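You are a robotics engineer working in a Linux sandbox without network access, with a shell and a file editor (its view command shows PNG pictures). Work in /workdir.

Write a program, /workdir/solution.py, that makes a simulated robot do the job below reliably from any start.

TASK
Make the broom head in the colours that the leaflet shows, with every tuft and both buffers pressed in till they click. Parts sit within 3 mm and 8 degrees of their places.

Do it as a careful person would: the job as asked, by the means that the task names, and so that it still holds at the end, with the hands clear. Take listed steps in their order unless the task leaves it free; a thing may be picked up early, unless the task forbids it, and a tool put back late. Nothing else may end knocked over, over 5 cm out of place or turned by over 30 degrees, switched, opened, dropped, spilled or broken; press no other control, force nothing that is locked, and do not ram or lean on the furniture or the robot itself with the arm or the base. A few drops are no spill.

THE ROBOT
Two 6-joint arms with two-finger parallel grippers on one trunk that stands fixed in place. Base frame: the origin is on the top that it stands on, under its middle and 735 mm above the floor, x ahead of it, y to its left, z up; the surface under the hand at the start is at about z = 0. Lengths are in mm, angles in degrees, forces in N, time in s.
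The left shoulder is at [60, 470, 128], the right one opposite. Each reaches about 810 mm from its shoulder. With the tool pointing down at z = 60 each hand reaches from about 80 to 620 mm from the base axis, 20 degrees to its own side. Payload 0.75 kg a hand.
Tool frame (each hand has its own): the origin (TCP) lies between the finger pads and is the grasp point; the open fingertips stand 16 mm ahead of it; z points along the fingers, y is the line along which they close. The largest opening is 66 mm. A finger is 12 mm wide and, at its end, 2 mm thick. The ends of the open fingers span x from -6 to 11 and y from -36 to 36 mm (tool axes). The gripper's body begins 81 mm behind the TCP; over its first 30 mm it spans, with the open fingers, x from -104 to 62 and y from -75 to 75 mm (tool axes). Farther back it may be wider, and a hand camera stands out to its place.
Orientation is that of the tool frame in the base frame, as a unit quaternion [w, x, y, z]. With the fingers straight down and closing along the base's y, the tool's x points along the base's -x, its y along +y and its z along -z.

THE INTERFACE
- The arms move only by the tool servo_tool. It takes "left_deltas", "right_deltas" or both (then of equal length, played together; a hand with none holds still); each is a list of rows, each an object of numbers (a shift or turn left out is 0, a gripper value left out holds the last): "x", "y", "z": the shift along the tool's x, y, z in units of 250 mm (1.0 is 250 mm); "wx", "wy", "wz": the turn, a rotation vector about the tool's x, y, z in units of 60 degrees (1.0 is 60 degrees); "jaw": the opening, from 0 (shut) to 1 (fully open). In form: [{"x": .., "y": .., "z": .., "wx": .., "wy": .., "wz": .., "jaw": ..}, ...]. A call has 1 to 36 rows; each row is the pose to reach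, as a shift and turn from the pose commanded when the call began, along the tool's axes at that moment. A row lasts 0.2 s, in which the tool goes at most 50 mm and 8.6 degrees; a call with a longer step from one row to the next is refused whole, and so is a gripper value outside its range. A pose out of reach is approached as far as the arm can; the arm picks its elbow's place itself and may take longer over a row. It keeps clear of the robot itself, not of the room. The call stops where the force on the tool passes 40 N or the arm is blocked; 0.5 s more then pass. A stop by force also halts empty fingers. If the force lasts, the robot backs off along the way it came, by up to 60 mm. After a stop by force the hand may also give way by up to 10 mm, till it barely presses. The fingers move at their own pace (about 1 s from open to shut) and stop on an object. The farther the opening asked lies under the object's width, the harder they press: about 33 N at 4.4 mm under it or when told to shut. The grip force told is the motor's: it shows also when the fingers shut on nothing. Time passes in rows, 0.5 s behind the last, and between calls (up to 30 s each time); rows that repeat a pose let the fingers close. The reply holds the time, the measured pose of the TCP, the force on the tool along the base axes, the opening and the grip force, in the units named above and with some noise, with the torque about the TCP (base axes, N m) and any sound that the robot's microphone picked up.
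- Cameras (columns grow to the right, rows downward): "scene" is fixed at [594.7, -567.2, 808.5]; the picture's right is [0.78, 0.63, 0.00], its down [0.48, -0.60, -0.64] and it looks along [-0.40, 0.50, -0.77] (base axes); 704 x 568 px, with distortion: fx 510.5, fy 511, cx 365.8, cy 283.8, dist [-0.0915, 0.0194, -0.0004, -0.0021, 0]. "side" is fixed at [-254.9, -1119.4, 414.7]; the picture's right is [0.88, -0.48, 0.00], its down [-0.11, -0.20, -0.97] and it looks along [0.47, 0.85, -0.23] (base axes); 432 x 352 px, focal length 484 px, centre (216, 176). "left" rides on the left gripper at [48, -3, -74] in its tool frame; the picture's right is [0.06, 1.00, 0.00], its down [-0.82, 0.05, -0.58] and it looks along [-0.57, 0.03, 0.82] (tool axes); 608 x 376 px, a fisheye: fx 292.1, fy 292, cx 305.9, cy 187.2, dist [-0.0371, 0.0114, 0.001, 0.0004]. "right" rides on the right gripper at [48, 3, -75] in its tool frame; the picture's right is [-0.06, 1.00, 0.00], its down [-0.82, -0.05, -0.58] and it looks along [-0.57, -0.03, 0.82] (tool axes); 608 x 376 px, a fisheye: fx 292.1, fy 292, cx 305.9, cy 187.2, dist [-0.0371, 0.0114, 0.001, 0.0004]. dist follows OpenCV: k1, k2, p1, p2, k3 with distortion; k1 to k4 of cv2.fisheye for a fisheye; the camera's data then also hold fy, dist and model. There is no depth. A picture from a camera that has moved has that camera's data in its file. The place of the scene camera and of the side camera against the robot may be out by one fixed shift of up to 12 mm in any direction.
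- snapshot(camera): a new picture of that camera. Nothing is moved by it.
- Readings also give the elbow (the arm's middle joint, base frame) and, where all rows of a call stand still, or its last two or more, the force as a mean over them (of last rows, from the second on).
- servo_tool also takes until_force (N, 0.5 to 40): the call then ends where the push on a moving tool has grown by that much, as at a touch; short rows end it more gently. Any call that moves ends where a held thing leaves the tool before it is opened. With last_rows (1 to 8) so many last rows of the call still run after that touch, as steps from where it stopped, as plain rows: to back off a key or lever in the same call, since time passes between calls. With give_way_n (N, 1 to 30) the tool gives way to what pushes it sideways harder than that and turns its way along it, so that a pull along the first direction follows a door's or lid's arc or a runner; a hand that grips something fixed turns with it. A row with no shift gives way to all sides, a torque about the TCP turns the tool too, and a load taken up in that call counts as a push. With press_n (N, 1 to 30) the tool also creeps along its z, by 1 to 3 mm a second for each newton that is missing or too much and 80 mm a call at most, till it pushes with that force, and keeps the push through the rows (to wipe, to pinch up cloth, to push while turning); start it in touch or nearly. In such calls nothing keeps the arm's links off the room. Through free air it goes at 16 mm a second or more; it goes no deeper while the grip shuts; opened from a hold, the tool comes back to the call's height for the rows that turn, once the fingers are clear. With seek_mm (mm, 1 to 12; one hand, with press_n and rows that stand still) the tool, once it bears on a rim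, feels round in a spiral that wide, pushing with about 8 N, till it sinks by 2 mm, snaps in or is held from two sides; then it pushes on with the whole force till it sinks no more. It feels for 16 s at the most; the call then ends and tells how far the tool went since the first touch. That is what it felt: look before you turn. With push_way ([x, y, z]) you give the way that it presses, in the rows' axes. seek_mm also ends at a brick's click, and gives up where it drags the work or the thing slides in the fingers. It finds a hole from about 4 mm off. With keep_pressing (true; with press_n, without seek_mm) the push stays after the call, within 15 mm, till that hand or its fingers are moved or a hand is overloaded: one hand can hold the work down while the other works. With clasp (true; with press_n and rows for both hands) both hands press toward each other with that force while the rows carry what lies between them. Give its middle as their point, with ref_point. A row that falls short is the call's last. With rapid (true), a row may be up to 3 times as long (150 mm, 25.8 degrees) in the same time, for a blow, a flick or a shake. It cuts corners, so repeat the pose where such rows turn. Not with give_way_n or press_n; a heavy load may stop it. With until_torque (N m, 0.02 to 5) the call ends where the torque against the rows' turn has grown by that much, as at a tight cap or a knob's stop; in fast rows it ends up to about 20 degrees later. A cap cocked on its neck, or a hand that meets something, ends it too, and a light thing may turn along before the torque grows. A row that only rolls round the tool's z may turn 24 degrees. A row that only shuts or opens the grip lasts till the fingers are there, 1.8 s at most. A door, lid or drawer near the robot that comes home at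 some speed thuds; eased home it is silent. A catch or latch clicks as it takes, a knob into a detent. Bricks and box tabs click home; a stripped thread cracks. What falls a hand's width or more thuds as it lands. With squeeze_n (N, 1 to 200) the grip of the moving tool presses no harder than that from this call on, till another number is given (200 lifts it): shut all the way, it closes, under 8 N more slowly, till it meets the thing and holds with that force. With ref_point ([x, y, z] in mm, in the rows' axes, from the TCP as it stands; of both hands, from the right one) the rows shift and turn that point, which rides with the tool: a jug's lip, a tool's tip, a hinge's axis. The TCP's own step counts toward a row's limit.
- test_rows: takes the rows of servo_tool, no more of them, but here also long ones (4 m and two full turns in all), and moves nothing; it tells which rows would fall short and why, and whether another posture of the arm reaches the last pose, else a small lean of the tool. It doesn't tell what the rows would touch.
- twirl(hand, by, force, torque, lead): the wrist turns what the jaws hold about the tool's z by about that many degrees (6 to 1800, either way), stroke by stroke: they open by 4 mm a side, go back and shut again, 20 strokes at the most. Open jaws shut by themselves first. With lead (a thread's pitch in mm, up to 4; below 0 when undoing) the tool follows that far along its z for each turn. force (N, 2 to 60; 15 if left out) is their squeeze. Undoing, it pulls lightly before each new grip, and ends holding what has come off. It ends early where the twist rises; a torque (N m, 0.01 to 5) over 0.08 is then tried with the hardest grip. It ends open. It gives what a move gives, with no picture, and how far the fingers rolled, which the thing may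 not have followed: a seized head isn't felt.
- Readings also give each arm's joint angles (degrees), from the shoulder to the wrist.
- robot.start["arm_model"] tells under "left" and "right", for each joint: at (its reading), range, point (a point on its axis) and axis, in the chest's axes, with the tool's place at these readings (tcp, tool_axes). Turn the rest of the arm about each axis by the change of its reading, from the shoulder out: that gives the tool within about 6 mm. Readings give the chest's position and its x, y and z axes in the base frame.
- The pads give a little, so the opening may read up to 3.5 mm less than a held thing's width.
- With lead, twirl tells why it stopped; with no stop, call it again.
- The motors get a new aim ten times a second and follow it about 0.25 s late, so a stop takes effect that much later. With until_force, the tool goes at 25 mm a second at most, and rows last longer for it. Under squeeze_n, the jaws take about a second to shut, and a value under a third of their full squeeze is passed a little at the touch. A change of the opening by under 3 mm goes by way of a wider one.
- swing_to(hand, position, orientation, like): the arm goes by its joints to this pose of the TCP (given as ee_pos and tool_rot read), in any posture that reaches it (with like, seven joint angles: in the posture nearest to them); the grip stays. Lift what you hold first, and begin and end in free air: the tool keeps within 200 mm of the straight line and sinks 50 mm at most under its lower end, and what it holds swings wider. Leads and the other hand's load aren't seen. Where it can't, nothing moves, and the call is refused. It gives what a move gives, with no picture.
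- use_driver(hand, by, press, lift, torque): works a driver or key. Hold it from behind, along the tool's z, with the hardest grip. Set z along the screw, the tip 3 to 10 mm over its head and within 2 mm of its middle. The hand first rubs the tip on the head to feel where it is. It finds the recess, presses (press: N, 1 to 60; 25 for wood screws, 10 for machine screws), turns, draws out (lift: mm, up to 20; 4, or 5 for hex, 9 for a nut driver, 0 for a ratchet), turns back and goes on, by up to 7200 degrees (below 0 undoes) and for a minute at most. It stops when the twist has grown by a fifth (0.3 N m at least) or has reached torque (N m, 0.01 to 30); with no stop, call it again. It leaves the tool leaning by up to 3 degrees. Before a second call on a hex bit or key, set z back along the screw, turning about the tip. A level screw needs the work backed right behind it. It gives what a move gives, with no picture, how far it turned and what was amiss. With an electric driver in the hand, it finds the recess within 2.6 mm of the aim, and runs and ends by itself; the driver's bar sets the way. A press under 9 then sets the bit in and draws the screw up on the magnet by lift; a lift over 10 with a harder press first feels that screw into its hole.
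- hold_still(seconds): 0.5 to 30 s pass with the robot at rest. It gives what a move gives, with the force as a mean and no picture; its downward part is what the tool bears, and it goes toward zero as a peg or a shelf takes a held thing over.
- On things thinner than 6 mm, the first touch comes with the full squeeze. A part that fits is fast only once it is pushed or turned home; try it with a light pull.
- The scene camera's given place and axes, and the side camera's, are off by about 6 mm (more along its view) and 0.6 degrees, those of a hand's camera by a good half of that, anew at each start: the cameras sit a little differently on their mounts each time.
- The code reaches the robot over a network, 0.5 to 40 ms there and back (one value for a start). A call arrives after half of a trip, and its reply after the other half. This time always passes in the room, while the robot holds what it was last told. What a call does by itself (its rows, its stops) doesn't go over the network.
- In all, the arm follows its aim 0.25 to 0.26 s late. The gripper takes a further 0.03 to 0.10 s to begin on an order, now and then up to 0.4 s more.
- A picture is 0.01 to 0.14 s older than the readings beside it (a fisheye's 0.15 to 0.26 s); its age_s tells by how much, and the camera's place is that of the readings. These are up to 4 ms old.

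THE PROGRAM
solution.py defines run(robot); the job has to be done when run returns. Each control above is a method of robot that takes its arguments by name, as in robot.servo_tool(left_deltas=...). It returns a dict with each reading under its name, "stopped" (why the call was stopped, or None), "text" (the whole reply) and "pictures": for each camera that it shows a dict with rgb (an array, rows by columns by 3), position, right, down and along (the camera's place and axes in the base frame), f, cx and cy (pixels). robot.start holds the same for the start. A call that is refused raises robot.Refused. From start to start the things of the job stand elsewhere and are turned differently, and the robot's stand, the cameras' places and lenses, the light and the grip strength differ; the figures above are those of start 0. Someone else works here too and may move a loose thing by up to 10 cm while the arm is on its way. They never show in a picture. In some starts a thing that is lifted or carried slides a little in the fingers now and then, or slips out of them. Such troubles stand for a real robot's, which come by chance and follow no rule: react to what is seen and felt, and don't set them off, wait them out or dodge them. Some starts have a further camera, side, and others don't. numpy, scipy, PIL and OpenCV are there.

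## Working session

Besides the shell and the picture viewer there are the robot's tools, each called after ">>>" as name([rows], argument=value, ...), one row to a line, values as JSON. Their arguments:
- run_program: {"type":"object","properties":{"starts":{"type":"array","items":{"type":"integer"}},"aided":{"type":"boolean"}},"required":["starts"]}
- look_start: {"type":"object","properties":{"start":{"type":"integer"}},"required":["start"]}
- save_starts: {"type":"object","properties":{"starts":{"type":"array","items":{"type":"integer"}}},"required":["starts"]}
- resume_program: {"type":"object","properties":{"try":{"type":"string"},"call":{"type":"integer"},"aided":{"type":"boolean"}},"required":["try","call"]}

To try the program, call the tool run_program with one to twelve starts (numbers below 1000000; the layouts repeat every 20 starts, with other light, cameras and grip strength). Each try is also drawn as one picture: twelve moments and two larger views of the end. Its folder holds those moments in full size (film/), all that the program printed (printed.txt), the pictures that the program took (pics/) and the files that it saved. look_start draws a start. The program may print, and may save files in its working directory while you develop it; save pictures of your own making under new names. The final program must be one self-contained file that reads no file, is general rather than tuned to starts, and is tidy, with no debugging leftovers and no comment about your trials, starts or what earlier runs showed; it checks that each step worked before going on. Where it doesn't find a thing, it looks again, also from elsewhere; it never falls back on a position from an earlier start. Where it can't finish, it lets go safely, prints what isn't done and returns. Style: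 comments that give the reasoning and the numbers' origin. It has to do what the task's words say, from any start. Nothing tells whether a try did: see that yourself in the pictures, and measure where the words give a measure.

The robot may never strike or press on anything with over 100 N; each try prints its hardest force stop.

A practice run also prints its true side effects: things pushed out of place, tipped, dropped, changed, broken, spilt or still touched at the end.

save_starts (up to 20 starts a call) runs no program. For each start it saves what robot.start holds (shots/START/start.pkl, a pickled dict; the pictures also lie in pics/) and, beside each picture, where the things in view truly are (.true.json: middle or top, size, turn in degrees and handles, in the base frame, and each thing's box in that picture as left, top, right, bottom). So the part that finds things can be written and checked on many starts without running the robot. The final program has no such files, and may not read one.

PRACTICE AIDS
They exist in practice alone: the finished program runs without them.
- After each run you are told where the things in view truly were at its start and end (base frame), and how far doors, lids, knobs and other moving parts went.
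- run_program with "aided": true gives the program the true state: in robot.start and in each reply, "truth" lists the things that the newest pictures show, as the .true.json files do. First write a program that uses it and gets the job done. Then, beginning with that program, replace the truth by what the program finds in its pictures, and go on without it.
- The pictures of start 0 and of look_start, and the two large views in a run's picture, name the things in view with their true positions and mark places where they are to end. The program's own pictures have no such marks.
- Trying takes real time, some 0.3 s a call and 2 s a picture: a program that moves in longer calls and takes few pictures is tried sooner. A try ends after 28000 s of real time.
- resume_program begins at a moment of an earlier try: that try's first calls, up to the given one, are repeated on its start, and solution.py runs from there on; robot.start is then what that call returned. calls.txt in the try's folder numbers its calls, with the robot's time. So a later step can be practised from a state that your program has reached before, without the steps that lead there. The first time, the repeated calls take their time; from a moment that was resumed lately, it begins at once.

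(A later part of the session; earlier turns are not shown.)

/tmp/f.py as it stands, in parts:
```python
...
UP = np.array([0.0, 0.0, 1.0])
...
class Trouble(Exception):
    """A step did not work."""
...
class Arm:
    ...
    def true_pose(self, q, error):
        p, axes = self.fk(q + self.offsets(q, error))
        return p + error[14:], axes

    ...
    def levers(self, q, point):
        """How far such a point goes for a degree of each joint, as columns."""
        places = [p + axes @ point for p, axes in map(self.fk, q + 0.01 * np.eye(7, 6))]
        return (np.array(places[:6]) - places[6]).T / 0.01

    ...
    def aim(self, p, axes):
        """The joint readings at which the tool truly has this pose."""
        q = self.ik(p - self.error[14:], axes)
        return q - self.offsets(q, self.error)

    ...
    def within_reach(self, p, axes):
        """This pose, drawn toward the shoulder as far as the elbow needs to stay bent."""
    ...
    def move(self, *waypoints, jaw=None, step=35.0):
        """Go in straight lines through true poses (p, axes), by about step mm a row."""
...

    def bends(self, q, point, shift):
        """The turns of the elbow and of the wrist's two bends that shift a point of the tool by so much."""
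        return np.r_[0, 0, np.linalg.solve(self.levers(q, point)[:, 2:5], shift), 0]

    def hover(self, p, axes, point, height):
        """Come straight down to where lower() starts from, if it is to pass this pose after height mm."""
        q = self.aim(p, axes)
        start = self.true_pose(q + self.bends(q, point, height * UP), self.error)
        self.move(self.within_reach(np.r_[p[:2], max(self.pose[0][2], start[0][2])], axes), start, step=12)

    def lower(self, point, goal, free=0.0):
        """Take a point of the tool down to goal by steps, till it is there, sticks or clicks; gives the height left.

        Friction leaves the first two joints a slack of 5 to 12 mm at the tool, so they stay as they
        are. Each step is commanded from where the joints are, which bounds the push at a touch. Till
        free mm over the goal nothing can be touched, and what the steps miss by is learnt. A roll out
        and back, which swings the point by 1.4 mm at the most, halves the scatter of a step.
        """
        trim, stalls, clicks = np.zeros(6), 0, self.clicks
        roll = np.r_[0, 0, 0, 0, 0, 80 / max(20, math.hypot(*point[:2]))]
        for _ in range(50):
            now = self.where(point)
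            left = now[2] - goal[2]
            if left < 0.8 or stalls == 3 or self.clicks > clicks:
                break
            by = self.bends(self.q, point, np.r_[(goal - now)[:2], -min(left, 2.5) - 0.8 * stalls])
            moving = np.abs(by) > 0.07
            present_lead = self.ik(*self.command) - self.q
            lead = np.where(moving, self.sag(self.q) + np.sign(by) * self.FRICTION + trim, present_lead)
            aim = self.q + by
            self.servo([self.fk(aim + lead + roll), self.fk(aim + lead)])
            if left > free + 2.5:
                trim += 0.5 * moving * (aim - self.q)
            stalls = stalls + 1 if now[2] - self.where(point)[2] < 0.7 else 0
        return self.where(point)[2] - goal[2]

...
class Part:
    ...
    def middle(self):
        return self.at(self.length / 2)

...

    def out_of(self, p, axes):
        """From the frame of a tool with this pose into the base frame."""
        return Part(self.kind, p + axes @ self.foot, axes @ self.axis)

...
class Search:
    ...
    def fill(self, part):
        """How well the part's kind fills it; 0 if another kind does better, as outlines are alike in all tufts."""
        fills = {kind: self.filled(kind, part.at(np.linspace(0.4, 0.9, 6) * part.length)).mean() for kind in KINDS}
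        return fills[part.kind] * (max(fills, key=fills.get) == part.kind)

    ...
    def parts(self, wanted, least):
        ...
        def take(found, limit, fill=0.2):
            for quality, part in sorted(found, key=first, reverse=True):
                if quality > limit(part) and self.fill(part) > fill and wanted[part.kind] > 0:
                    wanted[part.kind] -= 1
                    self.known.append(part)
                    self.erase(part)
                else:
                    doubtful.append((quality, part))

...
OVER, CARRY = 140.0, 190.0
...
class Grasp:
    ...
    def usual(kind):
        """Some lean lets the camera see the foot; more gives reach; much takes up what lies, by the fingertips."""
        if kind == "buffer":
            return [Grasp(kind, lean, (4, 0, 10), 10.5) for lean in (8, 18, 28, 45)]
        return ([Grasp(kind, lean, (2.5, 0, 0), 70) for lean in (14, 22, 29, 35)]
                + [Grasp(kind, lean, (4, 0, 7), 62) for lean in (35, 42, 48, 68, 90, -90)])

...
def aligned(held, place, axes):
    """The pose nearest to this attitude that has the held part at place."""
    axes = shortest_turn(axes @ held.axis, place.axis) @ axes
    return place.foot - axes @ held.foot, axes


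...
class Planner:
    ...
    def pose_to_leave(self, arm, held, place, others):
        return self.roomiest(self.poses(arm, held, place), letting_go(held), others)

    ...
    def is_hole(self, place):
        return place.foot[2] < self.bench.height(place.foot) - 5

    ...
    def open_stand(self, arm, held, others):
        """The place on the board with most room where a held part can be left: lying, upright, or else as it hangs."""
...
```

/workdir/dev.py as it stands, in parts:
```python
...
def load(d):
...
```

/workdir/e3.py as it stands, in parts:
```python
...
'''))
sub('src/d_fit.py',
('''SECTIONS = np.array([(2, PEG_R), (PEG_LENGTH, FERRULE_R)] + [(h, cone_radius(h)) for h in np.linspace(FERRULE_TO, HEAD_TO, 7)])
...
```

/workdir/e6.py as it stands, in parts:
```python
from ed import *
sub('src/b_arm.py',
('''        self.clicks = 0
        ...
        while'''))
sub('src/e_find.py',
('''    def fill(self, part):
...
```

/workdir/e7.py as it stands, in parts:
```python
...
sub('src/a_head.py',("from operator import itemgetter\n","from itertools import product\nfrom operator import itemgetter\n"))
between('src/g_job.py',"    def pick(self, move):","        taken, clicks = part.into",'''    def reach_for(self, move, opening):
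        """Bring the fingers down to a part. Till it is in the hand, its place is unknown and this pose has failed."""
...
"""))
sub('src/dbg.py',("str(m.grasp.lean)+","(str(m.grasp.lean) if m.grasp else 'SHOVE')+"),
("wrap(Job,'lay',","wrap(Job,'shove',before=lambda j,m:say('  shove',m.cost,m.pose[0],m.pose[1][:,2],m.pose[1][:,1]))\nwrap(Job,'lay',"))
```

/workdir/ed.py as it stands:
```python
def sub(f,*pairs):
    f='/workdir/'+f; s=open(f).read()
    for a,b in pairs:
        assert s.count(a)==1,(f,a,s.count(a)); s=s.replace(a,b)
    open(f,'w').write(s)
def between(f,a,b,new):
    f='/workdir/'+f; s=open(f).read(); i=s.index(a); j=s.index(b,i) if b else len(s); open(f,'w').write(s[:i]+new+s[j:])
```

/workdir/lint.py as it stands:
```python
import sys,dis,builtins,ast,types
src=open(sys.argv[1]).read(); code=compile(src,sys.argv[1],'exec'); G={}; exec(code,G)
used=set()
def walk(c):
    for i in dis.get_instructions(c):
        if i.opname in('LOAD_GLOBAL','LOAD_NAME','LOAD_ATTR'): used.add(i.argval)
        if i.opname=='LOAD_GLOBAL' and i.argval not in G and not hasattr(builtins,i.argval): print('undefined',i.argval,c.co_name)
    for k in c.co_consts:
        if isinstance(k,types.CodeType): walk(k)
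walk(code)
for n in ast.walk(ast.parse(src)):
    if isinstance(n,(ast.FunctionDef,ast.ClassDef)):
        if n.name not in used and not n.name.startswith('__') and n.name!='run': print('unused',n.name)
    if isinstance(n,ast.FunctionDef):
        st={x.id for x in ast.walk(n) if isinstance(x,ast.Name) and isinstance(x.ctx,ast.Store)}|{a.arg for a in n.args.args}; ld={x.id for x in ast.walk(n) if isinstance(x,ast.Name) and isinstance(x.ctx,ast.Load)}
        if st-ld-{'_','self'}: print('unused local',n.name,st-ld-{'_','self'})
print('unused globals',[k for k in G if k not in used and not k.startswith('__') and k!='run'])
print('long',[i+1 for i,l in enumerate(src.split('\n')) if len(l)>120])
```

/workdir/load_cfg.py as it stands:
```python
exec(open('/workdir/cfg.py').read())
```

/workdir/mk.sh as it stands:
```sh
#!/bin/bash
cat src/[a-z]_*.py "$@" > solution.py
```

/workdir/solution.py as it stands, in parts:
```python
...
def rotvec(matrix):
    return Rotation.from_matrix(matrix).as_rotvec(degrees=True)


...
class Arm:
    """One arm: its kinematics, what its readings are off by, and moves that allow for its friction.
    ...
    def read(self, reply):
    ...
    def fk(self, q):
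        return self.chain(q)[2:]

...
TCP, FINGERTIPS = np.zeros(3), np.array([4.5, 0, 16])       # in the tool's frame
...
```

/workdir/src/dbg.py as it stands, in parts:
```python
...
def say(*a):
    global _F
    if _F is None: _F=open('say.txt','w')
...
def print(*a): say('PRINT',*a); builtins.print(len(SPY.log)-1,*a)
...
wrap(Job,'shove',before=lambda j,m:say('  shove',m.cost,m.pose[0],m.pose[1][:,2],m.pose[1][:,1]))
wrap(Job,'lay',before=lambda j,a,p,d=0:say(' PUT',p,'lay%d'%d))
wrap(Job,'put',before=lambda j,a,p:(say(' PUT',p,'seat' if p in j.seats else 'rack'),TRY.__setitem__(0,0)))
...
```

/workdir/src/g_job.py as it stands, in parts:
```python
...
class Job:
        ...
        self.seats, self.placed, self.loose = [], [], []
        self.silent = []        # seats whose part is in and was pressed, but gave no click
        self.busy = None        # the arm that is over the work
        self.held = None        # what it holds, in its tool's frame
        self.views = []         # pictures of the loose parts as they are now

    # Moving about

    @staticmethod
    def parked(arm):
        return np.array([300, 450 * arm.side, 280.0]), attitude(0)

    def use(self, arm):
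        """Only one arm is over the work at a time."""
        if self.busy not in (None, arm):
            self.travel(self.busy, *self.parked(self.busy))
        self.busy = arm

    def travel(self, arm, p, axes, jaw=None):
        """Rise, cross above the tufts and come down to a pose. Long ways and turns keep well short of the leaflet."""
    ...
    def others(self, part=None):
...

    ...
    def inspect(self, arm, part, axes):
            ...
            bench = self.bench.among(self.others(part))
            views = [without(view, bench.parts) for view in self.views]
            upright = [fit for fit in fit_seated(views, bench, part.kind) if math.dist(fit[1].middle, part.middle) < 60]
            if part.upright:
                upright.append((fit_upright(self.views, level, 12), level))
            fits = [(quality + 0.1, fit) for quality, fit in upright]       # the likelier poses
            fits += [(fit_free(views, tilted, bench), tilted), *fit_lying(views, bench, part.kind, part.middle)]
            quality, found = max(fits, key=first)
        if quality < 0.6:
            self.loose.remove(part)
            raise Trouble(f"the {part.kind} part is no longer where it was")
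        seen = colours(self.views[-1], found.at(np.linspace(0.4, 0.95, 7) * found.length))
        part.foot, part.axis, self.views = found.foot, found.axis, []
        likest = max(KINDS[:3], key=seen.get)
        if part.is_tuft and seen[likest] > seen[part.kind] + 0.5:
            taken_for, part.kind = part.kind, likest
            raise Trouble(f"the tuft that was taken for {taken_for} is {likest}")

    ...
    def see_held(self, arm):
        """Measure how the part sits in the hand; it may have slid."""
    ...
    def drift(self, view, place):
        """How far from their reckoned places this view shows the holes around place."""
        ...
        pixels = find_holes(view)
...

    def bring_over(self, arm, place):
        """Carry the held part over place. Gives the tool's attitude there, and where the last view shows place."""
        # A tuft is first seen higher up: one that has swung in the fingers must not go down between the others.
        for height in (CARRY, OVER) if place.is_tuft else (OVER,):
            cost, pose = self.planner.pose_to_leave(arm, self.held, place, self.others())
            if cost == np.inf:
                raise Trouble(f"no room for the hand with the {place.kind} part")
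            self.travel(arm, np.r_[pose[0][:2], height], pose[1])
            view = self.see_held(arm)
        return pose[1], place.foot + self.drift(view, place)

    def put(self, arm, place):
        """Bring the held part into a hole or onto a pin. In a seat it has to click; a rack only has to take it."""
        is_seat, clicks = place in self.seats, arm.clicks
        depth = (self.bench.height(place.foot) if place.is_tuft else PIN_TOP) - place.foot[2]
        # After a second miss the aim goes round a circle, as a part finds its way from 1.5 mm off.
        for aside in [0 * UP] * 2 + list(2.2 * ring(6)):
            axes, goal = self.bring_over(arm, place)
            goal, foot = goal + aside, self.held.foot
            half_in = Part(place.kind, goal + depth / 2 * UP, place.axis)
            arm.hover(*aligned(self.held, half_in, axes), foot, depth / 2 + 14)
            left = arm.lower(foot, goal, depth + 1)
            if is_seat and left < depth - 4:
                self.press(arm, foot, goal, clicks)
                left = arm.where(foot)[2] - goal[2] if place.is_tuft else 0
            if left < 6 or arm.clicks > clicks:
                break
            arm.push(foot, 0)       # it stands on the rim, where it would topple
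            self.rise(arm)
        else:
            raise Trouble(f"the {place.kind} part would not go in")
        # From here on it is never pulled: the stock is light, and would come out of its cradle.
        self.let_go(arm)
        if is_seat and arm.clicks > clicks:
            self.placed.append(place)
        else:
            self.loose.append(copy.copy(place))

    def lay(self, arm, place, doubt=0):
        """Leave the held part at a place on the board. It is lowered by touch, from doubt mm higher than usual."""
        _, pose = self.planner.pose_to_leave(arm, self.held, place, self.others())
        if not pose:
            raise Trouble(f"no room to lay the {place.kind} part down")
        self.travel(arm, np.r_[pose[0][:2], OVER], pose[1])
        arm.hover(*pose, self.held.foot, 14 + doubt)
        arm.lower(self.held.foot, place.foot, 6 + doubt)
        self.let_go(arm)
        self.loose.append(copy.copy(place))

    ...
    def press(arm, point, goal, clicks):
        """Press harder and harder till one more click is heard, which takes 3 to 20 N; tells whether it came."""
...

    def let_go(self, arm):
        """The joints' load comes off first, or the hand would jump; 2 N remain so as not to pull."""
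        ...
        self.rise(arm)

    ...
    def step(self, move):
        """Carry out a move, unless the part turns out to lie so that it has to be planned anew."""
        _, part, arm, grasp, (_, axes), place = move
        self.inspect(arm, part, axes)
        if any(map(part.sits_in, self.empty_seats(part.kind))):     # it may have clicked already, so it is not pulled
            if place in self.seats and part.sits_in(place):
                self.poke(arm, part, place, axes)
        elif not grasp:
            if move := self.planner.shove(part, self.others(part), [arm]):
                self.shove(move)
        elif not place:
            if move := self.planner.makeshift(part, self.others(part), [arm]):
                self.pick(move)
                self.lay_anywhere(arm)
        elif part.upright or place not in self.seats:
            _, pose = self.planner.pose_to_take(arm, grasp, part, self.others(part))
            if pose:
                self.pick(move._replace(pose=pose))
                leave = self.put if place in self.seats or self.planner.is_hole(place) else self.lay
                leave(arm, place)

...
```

```bash
cd /workdir; cat > t7.py <<'E'
import pickle,numpy as np,math
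L,K=pickle.load(open('runs/029_start71/log.pkl','rb'))
S=[k for i,t,k in K if t in('state','stock') and i<=196][-1]
print(S['plates'])
for p in S['loose']: print(p[0],p[1].round(),p[2].round(2))
for t in L[0][2]['truth']: print(t['name'],t['centre'],t['tilt'])
E
python t7.py; ls runs/029_start71/pics | head -100 | tr '\n' ' '; ls runs/029_start71/film
```

```text
[array([261.50926788, -34.10244971,  36.        ,   0.51449676]), array([384.30330915, 196.96802003,  24.        ,   0.47534145]), array([ 388.59580694, -263.00190197,   24.        ,    0.51899234])]
buffer [ 484. -144.   12.] [0. 0. 1.]
cream [445. 244.  12.] [0. 0. 1.]
dark [467. 112.  12.] [0. 0. 1.]
buffer [451. -80.  12.] [0. 0. 1.]
golden [442.  56.  12.] [0. 0. 1.]
golden [440.   3.  12.] [0. 0. 1.]
dark [486. -29.  12.] [0. 0. 1.]
dark [478. 177.  12.] [0. 0. 1.]
golden [ 457. -308.   12.] [0. 0. 1.]
golden [ 368. -110.   12.] [0. 0. 1.]
cream [333. -42.  12.] [0. 0. 1.]
cream [476. 306.  12.] [0. 0. 1.]
dark [ 359. -233.   12.] [0. 0. 1.]
cream [283. 236.  12.] [0. 0. 1.]
cream [ 347. -441.    6.] [ 0.03 -0.99  0.11]
cream [302.  54.  28.] [ 0.96 -0.27 -0.05]
cream tuft [331.0, -43.0, 52.0] 0
cream tuft [283.0, 235.0, 52.0] 0
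cream tuft [343.0, -481.0, 10.0] 86
cream tuft [477.0, 304.0, 52.0] 0
cream tuft [446.0, 242.0, 52.0] 0
cream tuft [362.0, 362.0, 52.0] 0
golden tuft [453.0, -311.0, 52.0] 0
golden tuft [441.0, 53.0, 52.0] 0
golden tuft [439.0, 1.0, 52.0] 0
golden tuft [366.0, -111.0, 52.0] 0
dark brown tuft [478.0, 174.0, 52.0] 0
dark brown tuft [355.0, -235.0, 52.0] 0
dark brown tuft [484.0, -32.0, 52.0] 0
dark brown tuft [466.0, 109.0, 52.0] 0
rubber buffer [481.0, -146.0, 20.0] 0
rubber buffer [449.0, -82.0, 20.0] 0
000_left.json 000_left.png 000_right.json 000_right.png 000_scene.json 000_scene.png 000_side.json 000_side.png 006_left.json 006_left.png 009_left.json 009_left.png 013_left.json 013_left.png 017_left.json 017_left.png 021_left.json 021_left.png 024_left.json 024_left.png 028_left.json 028_left.png 031_left.json 031_left.png 035_left.json 035_left.png 038_left.json 038_left.png 042_left.json 042_left.png 046_left.json 046_left.png 049_left.json 049_left.png 053_left.json 053_left.png 056_left.json 056_left.png 060_left.json 060_left.png 064_left.json 064_left.png 067_left.json 067_left.png 071_left.json 071_left.png 074_left.json 074_left.png 079_right.json 079_right.png 083_right.json 083_right.png 087_right.json 087_right.png 091_right.json 091_right.png 095_right.json 095_right.png 098_right.json 098_right.png 1001_right.json 1001_right.png 1004_right.json 1004_right.png 1029_right.json 1029_right.png 102_right.json 102_right.png 1032_right.json 1032_right.png 1037_right.json 1037_right.png 1040_right.json 1040_right.png 1043_right.json 1043_right.png 1046_right.json 1046_right.png 1049_right.json 1049_right.png 1052_right.json 1052_right.png 1055_right.json 1055_right.png 1058_right.json 1058_right.png 105_right.json 105_right.png 1061_right.json 1061_right.png 1065_right.json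 1065_right.png 1068_right.json 1068_right.png 1071_right.json 1071_right.png 1074_right.json 1074_right.png 1077_right.json 1077_right.png 00_0s.png
01_49s.png
02_95s.png
03_155s.png
04_303s.png
05_467s.png
06_669s.png
07_926s.png
08_1179s.png
09_1522s.png
10_1776s.png
11_2125s.png
```

View /workdir/runs/029_start71/film/04_303s.png

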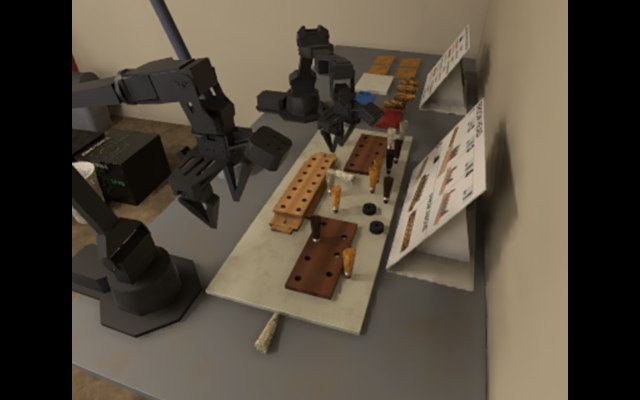

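```bash
cd /workdir; cat > t7.py <<'E'
import pickle,numpy as np,math
L,K=pickle.load(open('runs/029_start71/log.pkl','rb'))
for i in list(range(120,182,12))+[185,188]+list(range(201,245,3)):
    T=L[i][2].get('truth') or []
    print(i,L[i][0],[(t['name'][:5],t['centre'],t['tilt']) for t in T if t['centre'][1]>200 and t['centre'][0]<420])
E
python t7.py; cut -c1-200 runs/029_start71/say.txt | head -20
```

```text
120 snapshot [('cream', [283.0, 235.0, 52.0], 0), ('cream', [362.0, 362.0, 52.0], 0)]
132 servo_tool [('cream', [283.0, 235.0, 52.0], 0), ('cream', [362.0, 362.0, 52.0], 0)]
144 servo_tool [('cream', [283.0, 235.0, 52.0], 0)]
156 servo_tool [('cream', [283.0, 235.0, 52.0], 0)]
168 servo_tool [('cream', [283.0, 235.0, 52.0], 0)]
180 servo_tool [('cream', [283.0, 235.0, 52.0], 0)]
185 snapshot [('cream', [283.0, 235.0, 52.0], 0)]
188 snapshot [('cream', [283.0, 235.0, 52.0], 0)]
201 servo_tool [('cream', [283.0, 235.0, 52.0], 0), ('cream', [386.0, 405.0, 10.0], 86)]
204 servo_tool [('cream', [283.0, 235.0, 52.0], 0), ('cream', [386.0, 405.0, 10.0], 86)]
207 servo_tool [('cream', [283.0, 235.0, 52.0], 0), ('cream', [386.0, 405.0, 10.0], 86)]
210 servo_tool [('cream', [283.0, 235.0, 52.0], 0), ('cream', [386.0, 405.0, 10.0], 86)]
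213 servo_tool [('cream', [283.0, 235.0, 52.0], 0), ('cream', [386.0, 405.0, 10.0], 86)]
216 servo_tool [('cream', [283.0, 235.0, 52.0], 0), ('cream', [386.0, 405.0, 10.0], 86)]
219 servo_tool [('cream', [283.0, 235.0, 52.0], 0), ('cream', [386.0, 405.0, 10.0], 86)]
222 servo_tool [('cream', [283.0, 235.0, 52.0], 0), ('cream', [386.0, 405.0, 10.0], 86)]
225 servo_tool [('cream', [283.0, 235.0, 52.0], 0), ('cream', [386.0, 405.0, 10.0], 86)]
228 servo_tool [('cream', [283.0, 235.0, 52.0], 0), ('cream', [386.0, 405.0, 10.0], 86)]
231 servo_tool [('cream', [283.0, 235.0, 52.0], 0), ('cream', [386.0, 405.0, 10.0], 86)]
234 servo_tool [('cream', [283.0, 235.0, 52.0], 0), ('cream', [386.0, 405.0, 10.0], 86)]
237 servo_tool [('cream', [283.0, 235.0, 52.0], 0), ('cream', [386.0, 405.0, 10.0], 86)]
240 servo_tool [('cream', [283.0, 235.0, 52.0], 0), ('cream', [386.0, 405.0, 10.0], 86)]
243 servo_tool [('cream', [283.0, 235.0, 52.0], 0), ('cream', [386.0, 405.0, 10.0], 86)]
123 167s STOCK {'cream': 0, 'golden': 0, 'dark': 0, 'buffer': 0} cream[347.3, -440.7, 6.2][0.03, -0.99, 0.11]
123 167s PICK left cream[360.5, 364.0, 12.0] L 14 q [-28.0, -83.0, 115.0, 17.0, 51.0, -68.0]
127 206s   look 0.9 cream[360.0, 364.0, 12.0] truth-[1.9, -1.9, 0.0] tilt 0 [0.9]
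133 213s   lower -0.47 n 4 start [-0.9, -0.6, 9.1] cross [0.41, 0.73, -0.47] end [0.41, 0.73, -0.47] F [-0.3, -0.7, 1.3]
134 214s   gap 21.6 cream[19.7, -0.0, 67.4][-0.24, 0.0, -0.97]
134 214s  PUT cream[282.1, 6.1, 22.0] seat
138 225s PRINT dev drop [298.6, 77.1, 190.0]
138 225s PRINT Trying again: dropped
182 279s STOCK {'cream': 0, 'golden': 0, 'dark': 0, 'buffer': 0} cream[347.3, -440.7, 6.2][0.03, -0.99, 0.11] cream[301.6, 54.0, 28.0][0.96, -0.27, -0.05]
182 279s PICK left cream[301.6, 54.0, 28.0][0.96, -0.27, -0.05] L 90 q [-55.0, -36.0, 50.0, 0.0, 77.0, -41.0]
188 307s   look 0.87 cream[301.7, 55.7, 27.8][0.95, -0.3, -0.04] truth-[-0.9, -1.8, -0.1] tilt 92 [0.37, 0.52, 0.45, 0.45, 0.59, 0.28, 0.48, 0.51, 0.65, 0.87, 0.87, 0.78, 0.87]
194 316s   lower -0.31 n 4 start [-0.3, -0.4, 12.6] cross [0.24, -0.45, -0.31] end [0.24, -0.45, -0.31] F [-0.6, -0.8, 0.9]
196 320s   gap 21.8 cream[66.4, -0.0, 6.6][-1.0, 0.0, 0.0]
196 320s  PUT cream[265.2, 288.0, 21.7][0.7, 0.7, 0.08] lay0
198 326s    reply servo_tool {'stopped': 'stopped in row 10 (left hand): the force on the tool passed its limit at 40 N (the readings are from after the stop); the commanded pose is now the measured o
198 326s PRINT Trying again: the left arm was stopped in row 10 (left hand): the force on the tool passed its limit at 40 N (the readings are from after the stop); the commanded pose is now the measur
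242 378s STOCK {'cream': 0, 'golden': 0, 'dark': 0, 'buffer': 0} cream[347.3, -440.7, 6.2][0.03, -0.99, 0.11] cream[346.2, 409.3, 5.9][0.99, -0.05, 0.13]
242 378s PICK left cream[476.0, 306.4, 12.0] L 14 q [-19.0, -63.0, 87.0, -9.0, 55.0, 45.0]
245 400s   look 0.9 cream[475.9, 306.8, 12.0] truth-[1.1, -2.9, 0.0] tilt 0 [0.9]
250 406s   lower -0.48 n 3 start [-0.5, -0.4, 9.9] cross [0.32, 0.84, -0.48] end [0.32, 0.84, -0.48] F [0.3, 0.2, 1.8]
```

```bash
cd /workdir; rm -rf src_v7; cp -r src src_v7; cat > e8.py <<'E'
from ed import *
between('src/b_arm.py','    def bends(self, q, point, shift):','    def lower(self, point, goal, free=0.0):','''    def bends(self, q, point, shift):
        """The joints' turns that shift a point of the tool by so much.

        The elbow and the wrist's two bends do it alone, by some 0.4 degrees a mm. With the wrist bent
        sideways or nearly straight they would have to turn much farther, and the first joints help.
        """
        for helping in ((0, 0), (1, 0), (1, 1)):
            inverse = np.linalg.pinv(self.levers(q, point) * [*helping, 1, 1, 1, 0])
            if np.abs(inverse @ UP).max() < 0.6:
                break
        return inverse @ shift

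    def hover(self, p, axes, point, height):
        """Come straight down to where lower() starts from, if it is to pass this pose after height mm."""
        q = self.aim(p, axes)
        for _ in range(10):
            q = q + self.bends(q, point, height / 10 * UP)
        start = self.true_pose(q, self.error)
        self.move(self.within_reach(np.r_[p[:2], max(self.pose[0][2], start[0][2])], axes), start, step=12)

''')
sub('src/b_arm.py',('''Friction leaves the first two joints a slack of 5 to 12 mm at the tool, so they stay as they
        are. Each step is commanded from where the joints are, which bounds the push at a touch. Till
        free mm over the goal nothing can be touched, and what the steps miss by is learnt. A roll out
        and back, which swings the point by 1.4 mm at the most, halves the scatter of a step.''',
'''Friction leaves the first two joints a slack of 5 to 12 mm at the tool, so they stay still if they
        can. Each step is commanded from where the joints are, which bounds the push at a touch. Till
        free mm over the goal nothing can be touched, and what the steps miss by is learnt. A roll out
        and back, which swings the point by 1.4 mm at the most, halves the scatter of a step.'''))
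sub('src/d_fit.py',('''    def out_of(self, p, axes):''','''    def doubles(self, others):
        """Two parts cannot stand nearer than a tuft is thick at its middle; such a fit is the other one seen amiss."""
        standing = [other for other in others if other.upright and self.upright]
        return any(math.dist(self.middle[:2], other.middle[:2]) < 18 for other in standing)

    def out_of(self, p, axes):'''))
sub('src/e_find.py',('''                if quality > limit(part) and self.fill(part) > fill and wanted[part.kind] > 0:''',
'''                believed = quality > limit(part) and self.fill(part) > fill and not part.doubles(self.known)
                if believed and wanted[part.kind] > 0:'''))
sub('src/g_job.py',('''        if quality < 0.6:
            self.loose.remove(part)''','''        if quality < 0.6 or found.doubles(self.placed):
            self.loose.remove(part)'''))
between('src/g_job.py','    def lay(self, arm, place, doubt=0):','    @staticmethod\n    def press(','''    def lay(self, arm, place, axes, doubt=0):
        """Leave the held part at a place on the board. It is lowered by touch, from doubt mm higher than usual."""
        arm.hover(*aligned(self.held, place, axes), self.held.foot, 14 + doubt)
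        arm.lower(self.held.foot, place.foot, 6 + doubt)
        self.let_go(arm)
        self.loose.append(copy.copy(place))

    def lay_anywhere(self, arm):
        """A part that is held anyhow may have swung, and hang lower than is thought."""
        place = self.planner.open_stand(arm, self.held, self.others())
        self.lay(arm, place, self.carry(arm, place, OVER), 40)

''')
between('src/g_job.py','    def bring_over(self, arm, place):','    def put(self, arm, place):','''    def carry(self, arm, place, height):
        """Take the held part over place, with the tool at this height; gives the tool's attitude there."""
        _, pose = self.planner.pose_to_leave(arm, self.held, place, self.others())
        if not pose:
            raise Trouble(f"no room for the hand with the {place.kind} part")
        self.travel(arm, np.r_[pose[0][:2], height], pose[1])
        return pose[1]

    def bring_over(self, arm, place):
        """Carry the held part over place and see both. Gives the tool's attitude, and where place is seen."""
        # A tuft is first seen higher up: one that has swung in the fingers must not go down between the others.
        for height in (CARRY, OVER) if place.is_tuft else (OVER,):
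            axes = self.carry(arm, place, height)
            view = self.see_held(arm)
        return axes, place.foot + self.drift(view, place)

''')
sub('src/g_job.py',('''                leave = self.put if place in self.seats or self.planner.is_hole(place) else self.lay
                leave(arm, place)''','''                if place in self.seats or self.planner.is_hole(place):
                    self.put(arm, place)
                else:
                    self.lay(arm, place, self.bring_over(arm, place)[0])'''))
sub('src/dbg.py',("before=lambda j,a,p,d=0:say(' PUT',p,'lay%d'%d)","before=lambda j,a,p,ax,d=0:say(' PUT',p,'lay%d'%d)"))
E
python e8.py; cat src/[a-z]_*.py > /tmp/f.py && python lint.py /tmp/f.py; sed -n '/    def roomiest/,/return best/p' src/f_plan.py
```

```text
unused score
unused score
unused box
unused misfit
unused candidates
unused take
unused hand_passes
unused room
unused way
unused best_leg
unused still_there
unused globals []
long []
    def roomiest(self, poses, opening, others, slack=0.0, to_beat=np.inf):
        """The (cost, pose) that is best when its crowding counts too."""
        best = np.inf, None
        for cost, pose in sorted(poses, key=first):
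            if cost < min(best[0], to_beat):
                best = min(best, (cost + self.crowding(*pose, opening, others, slack), pose), key=first)
        return best
```

```bash
cd /workdir; ./mk.sh; cat > t6.py <<'E'
import pickle,sys,math,glob,numpy as np
exec(open('solution.py').read())
class R: pass
rows=[]
def which(a,q,pt):
    for n,h in enumerate(((0,0),(1,0),(1,1))):
        if np.abs(np.linalg.pinv(a.levers(q,pt)*[*h,1,1,1,0])@UP).max()<0.6: break
    return n
for path in sorted(glob.glob('runs/02[469]_start*/log.pkl')):
    L,K=pickle.load(open(path,'rb')); r=R(); r.start=L[0][2]
    arms={n:Arm(r,n) for n in ('left','right')}
    held=None
    for i,t,k in K:
        if t=='held': held=k
        if t=='lower':
            a=arms[k['arm']]; a.read(L[i][2]); q0=q=a.q; H=k['free']+8; pt=TCP if k['free'] in (0,) or k['free']>17 and k['free']!=46 else np.array([20,0,62.])
            S=[]
            for _ in range(10): S.append(which(a,q,pt)); q=q+a.bends(q,pt,H/10*UP)
            p0,a0=a.fk(q0); p1,a1=a.fk(q)
            rows.append((path[5:16],i,k['free'],''.join(map(str,S)),np.abs(q-q0).max(),np.linalg.norm(rotvec(a0.T@a1)),np.linalg.norm(p1+a1@pt-p0-a0@pt-H*UP),q0[3],q0[4]))
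from collections import Counter
print(Counter((round(r[2]),max(r[3])) for r in rows).most_common())
for r in sorted(rows,key=lambda r:-r[5])[:12]+sorted(rows,key=lambda r:-r[6])[:6]+[r for r in rows if r[3][0]!='0'][:25]: print(*r[:2],round(r[2]),r[3],np.round(r[4:],1).tolist())
E
python t6.py
```

```text
[((0, '0'), 601), ((15, '0'), 411), ((16, '0'), 64), ((6, '0'), 44), ((13, '0'), 42), ((13, '1'), 22), ((46, '0'), 15), ((0, '1'), 4), ((60, '0'), 3), ((14, '0'), 3), ((22, '0'), 2), ((0, '2'), 2), ((4, '0'), 2), ((16, '1'), 1), ((11, '0'), 1), ((46, '1'), 1), ((17, '2'), 1), ((10, '0'), 1), ((17, '0'), 1), ((30, '0'), 1), ((60, '2'), 1)]
026_start62 669 46 0000000000 [16.9, 20.3, 2.2, -65.5, 56.8]
029_start64 512 46 1110000000 [20.5, 17.9, 2.6, 61.6, 39.7]
029_start72 843 46 0000000000 [23.3, 17.6, 2.7, -36.0, 36.5]
029_start69 573 46 0000000000 [17.0, 14.6, 1.4, -50.2, 59.0]
029_start64 1495 46 0000000000 [16.1, 12.4, 1.2, -43.5, 55.5]
026_start58 663 13 0000000000 [8.8, 11.1, 0.6, 56.0, 44.6]
029_start68 773 13 0000000000 [8.9, 11.1, 0.7, -54.7, 43.2]
029_start68 1148 13 0000000000 [8.8, 11.0, 0.7, -54.7, 43.3]
029_start72 901 13 0000000000 [8.8, 11.0, 0.6, -58.8, 44.8]
029_start64 450 13 0000000000 [8.7, 10.9, 0.6, -54.5, 42.3]
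029_start72 475 13 0000000000 [8.7, 10.8, 0.6, -56.9, 42.6]
024_start24 591 13 0000000000 [8.3, 10.6, 0.5, -62.5, 48.2]
029_start72 843 46 0000000000 [23.3, 17.6, 2.7, -36.0, 36.5]
029_start64 512 46 1110000000 [20.5, 17.9, 2.6, 61.6, 39.7]
026_start62 669 46 0000000000 [16.9, 20.3, 2.2, -65.5, 56.8]
029_start74 624 60 2200000000 [26.3, 9.7, 1.6, -3.2, 37.5]
029_start69 573 46 0000000000 [17.0, 14.6, 1.4, -50.2, 59.0]
029_start64 1495 46 0000000000 [16.1, 12.4, 1.2, -43.5, 55.5]
024_start22 526 13 1111100000 [7.9, 6.8, 0.4, -63.1, 44.4]
024_start23 469 13 1111100000 [8.2, 6.7, 0.4, 57.7, 39.1]
024_start25 651 16 1000000000 [11.0, 10.5, 0.8, 43.8, 36.0]
024_start37 527 13 1111100000 [8.2, 6.7, 0.4, 58.2, 39.7]
026_start51 365 13 1111111111 [9.3, 7.2, 0.2, -123.4, 32.3]
026_start53 374 0 1000000000 [3.7, 4.7, 0.1, -61.0, 54.5]
026_start53 640 13 1111111110 [8.2, 4.9, 0.2, 63.3, 41.2]
026_start56 778 13 1111111111 [8.6, 5.5, 0.2, 61.3, 38.5]
026_start60 415 13 1111111111 [8.0, 5.3, 0.2, 60.9, 35.7]
026_start60 610 13 1111111111 [7.7, 5.4, 0.2, 67.2, 37.7]
026_start61 468 0 2222200000 [2.8, 0.9, 0.0, 10.2, 39.8]
026_start61 518 13 1111100000 [8.3, 6.7, 0.4, -61.7, 43.8]
026_start62 549 13 1110000000 [8.1, 8.4, 0.5, -59.1, 41.8]
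026_start62 566 13 1111110000 [8.1, 5.8, 0.4, -60.9, 40.9]
026_start62 584 13 1111111110 [7.8, 4.7, 0.2, -65.0, 41.3]
026_start62 601 13 1111111111 [7.6, 5.2, 0.2, -69.2, 42.5]
026_start62 617 13 1111111111 [7.6, 5.2, 0.2, -71.2, 42.5]
026_start62 632 13 1111111111 [7.4, 5.2, 0.2, -73.7, 44.1]
026_start62 647 13 1111111111 [7.3, 5.3, 0.2, -74.6, 43.9]
029_start63 470 13 1111111110 [7.6, 4.7, 0.2, 62.8, 39.9]
029_start63 977 13 1111111110 [8.8, 4.9, 0.2, -57.7, 36.3]
029_start64 467 13 1111000000 [8.0, 7.6, 0.5, -60.8, 43.0]
029_start64 512 46 1110000000 [20.5, 17.9, 2.6, 61.6, 39.7]
029_start68 495 17 2222222222 [4.8, 3.6, 0.1, 54.0, 31.8]
029_start69 322 0 1111111111 [4.5, 3.2, 0.0, 64.4, 33.8]
```

```bash
cd /workdir; cat cfg.py; ./mk.sh src/dbg.py load_cfg.py
```

```text
CFG.update(drops=3,rate=.2)
```

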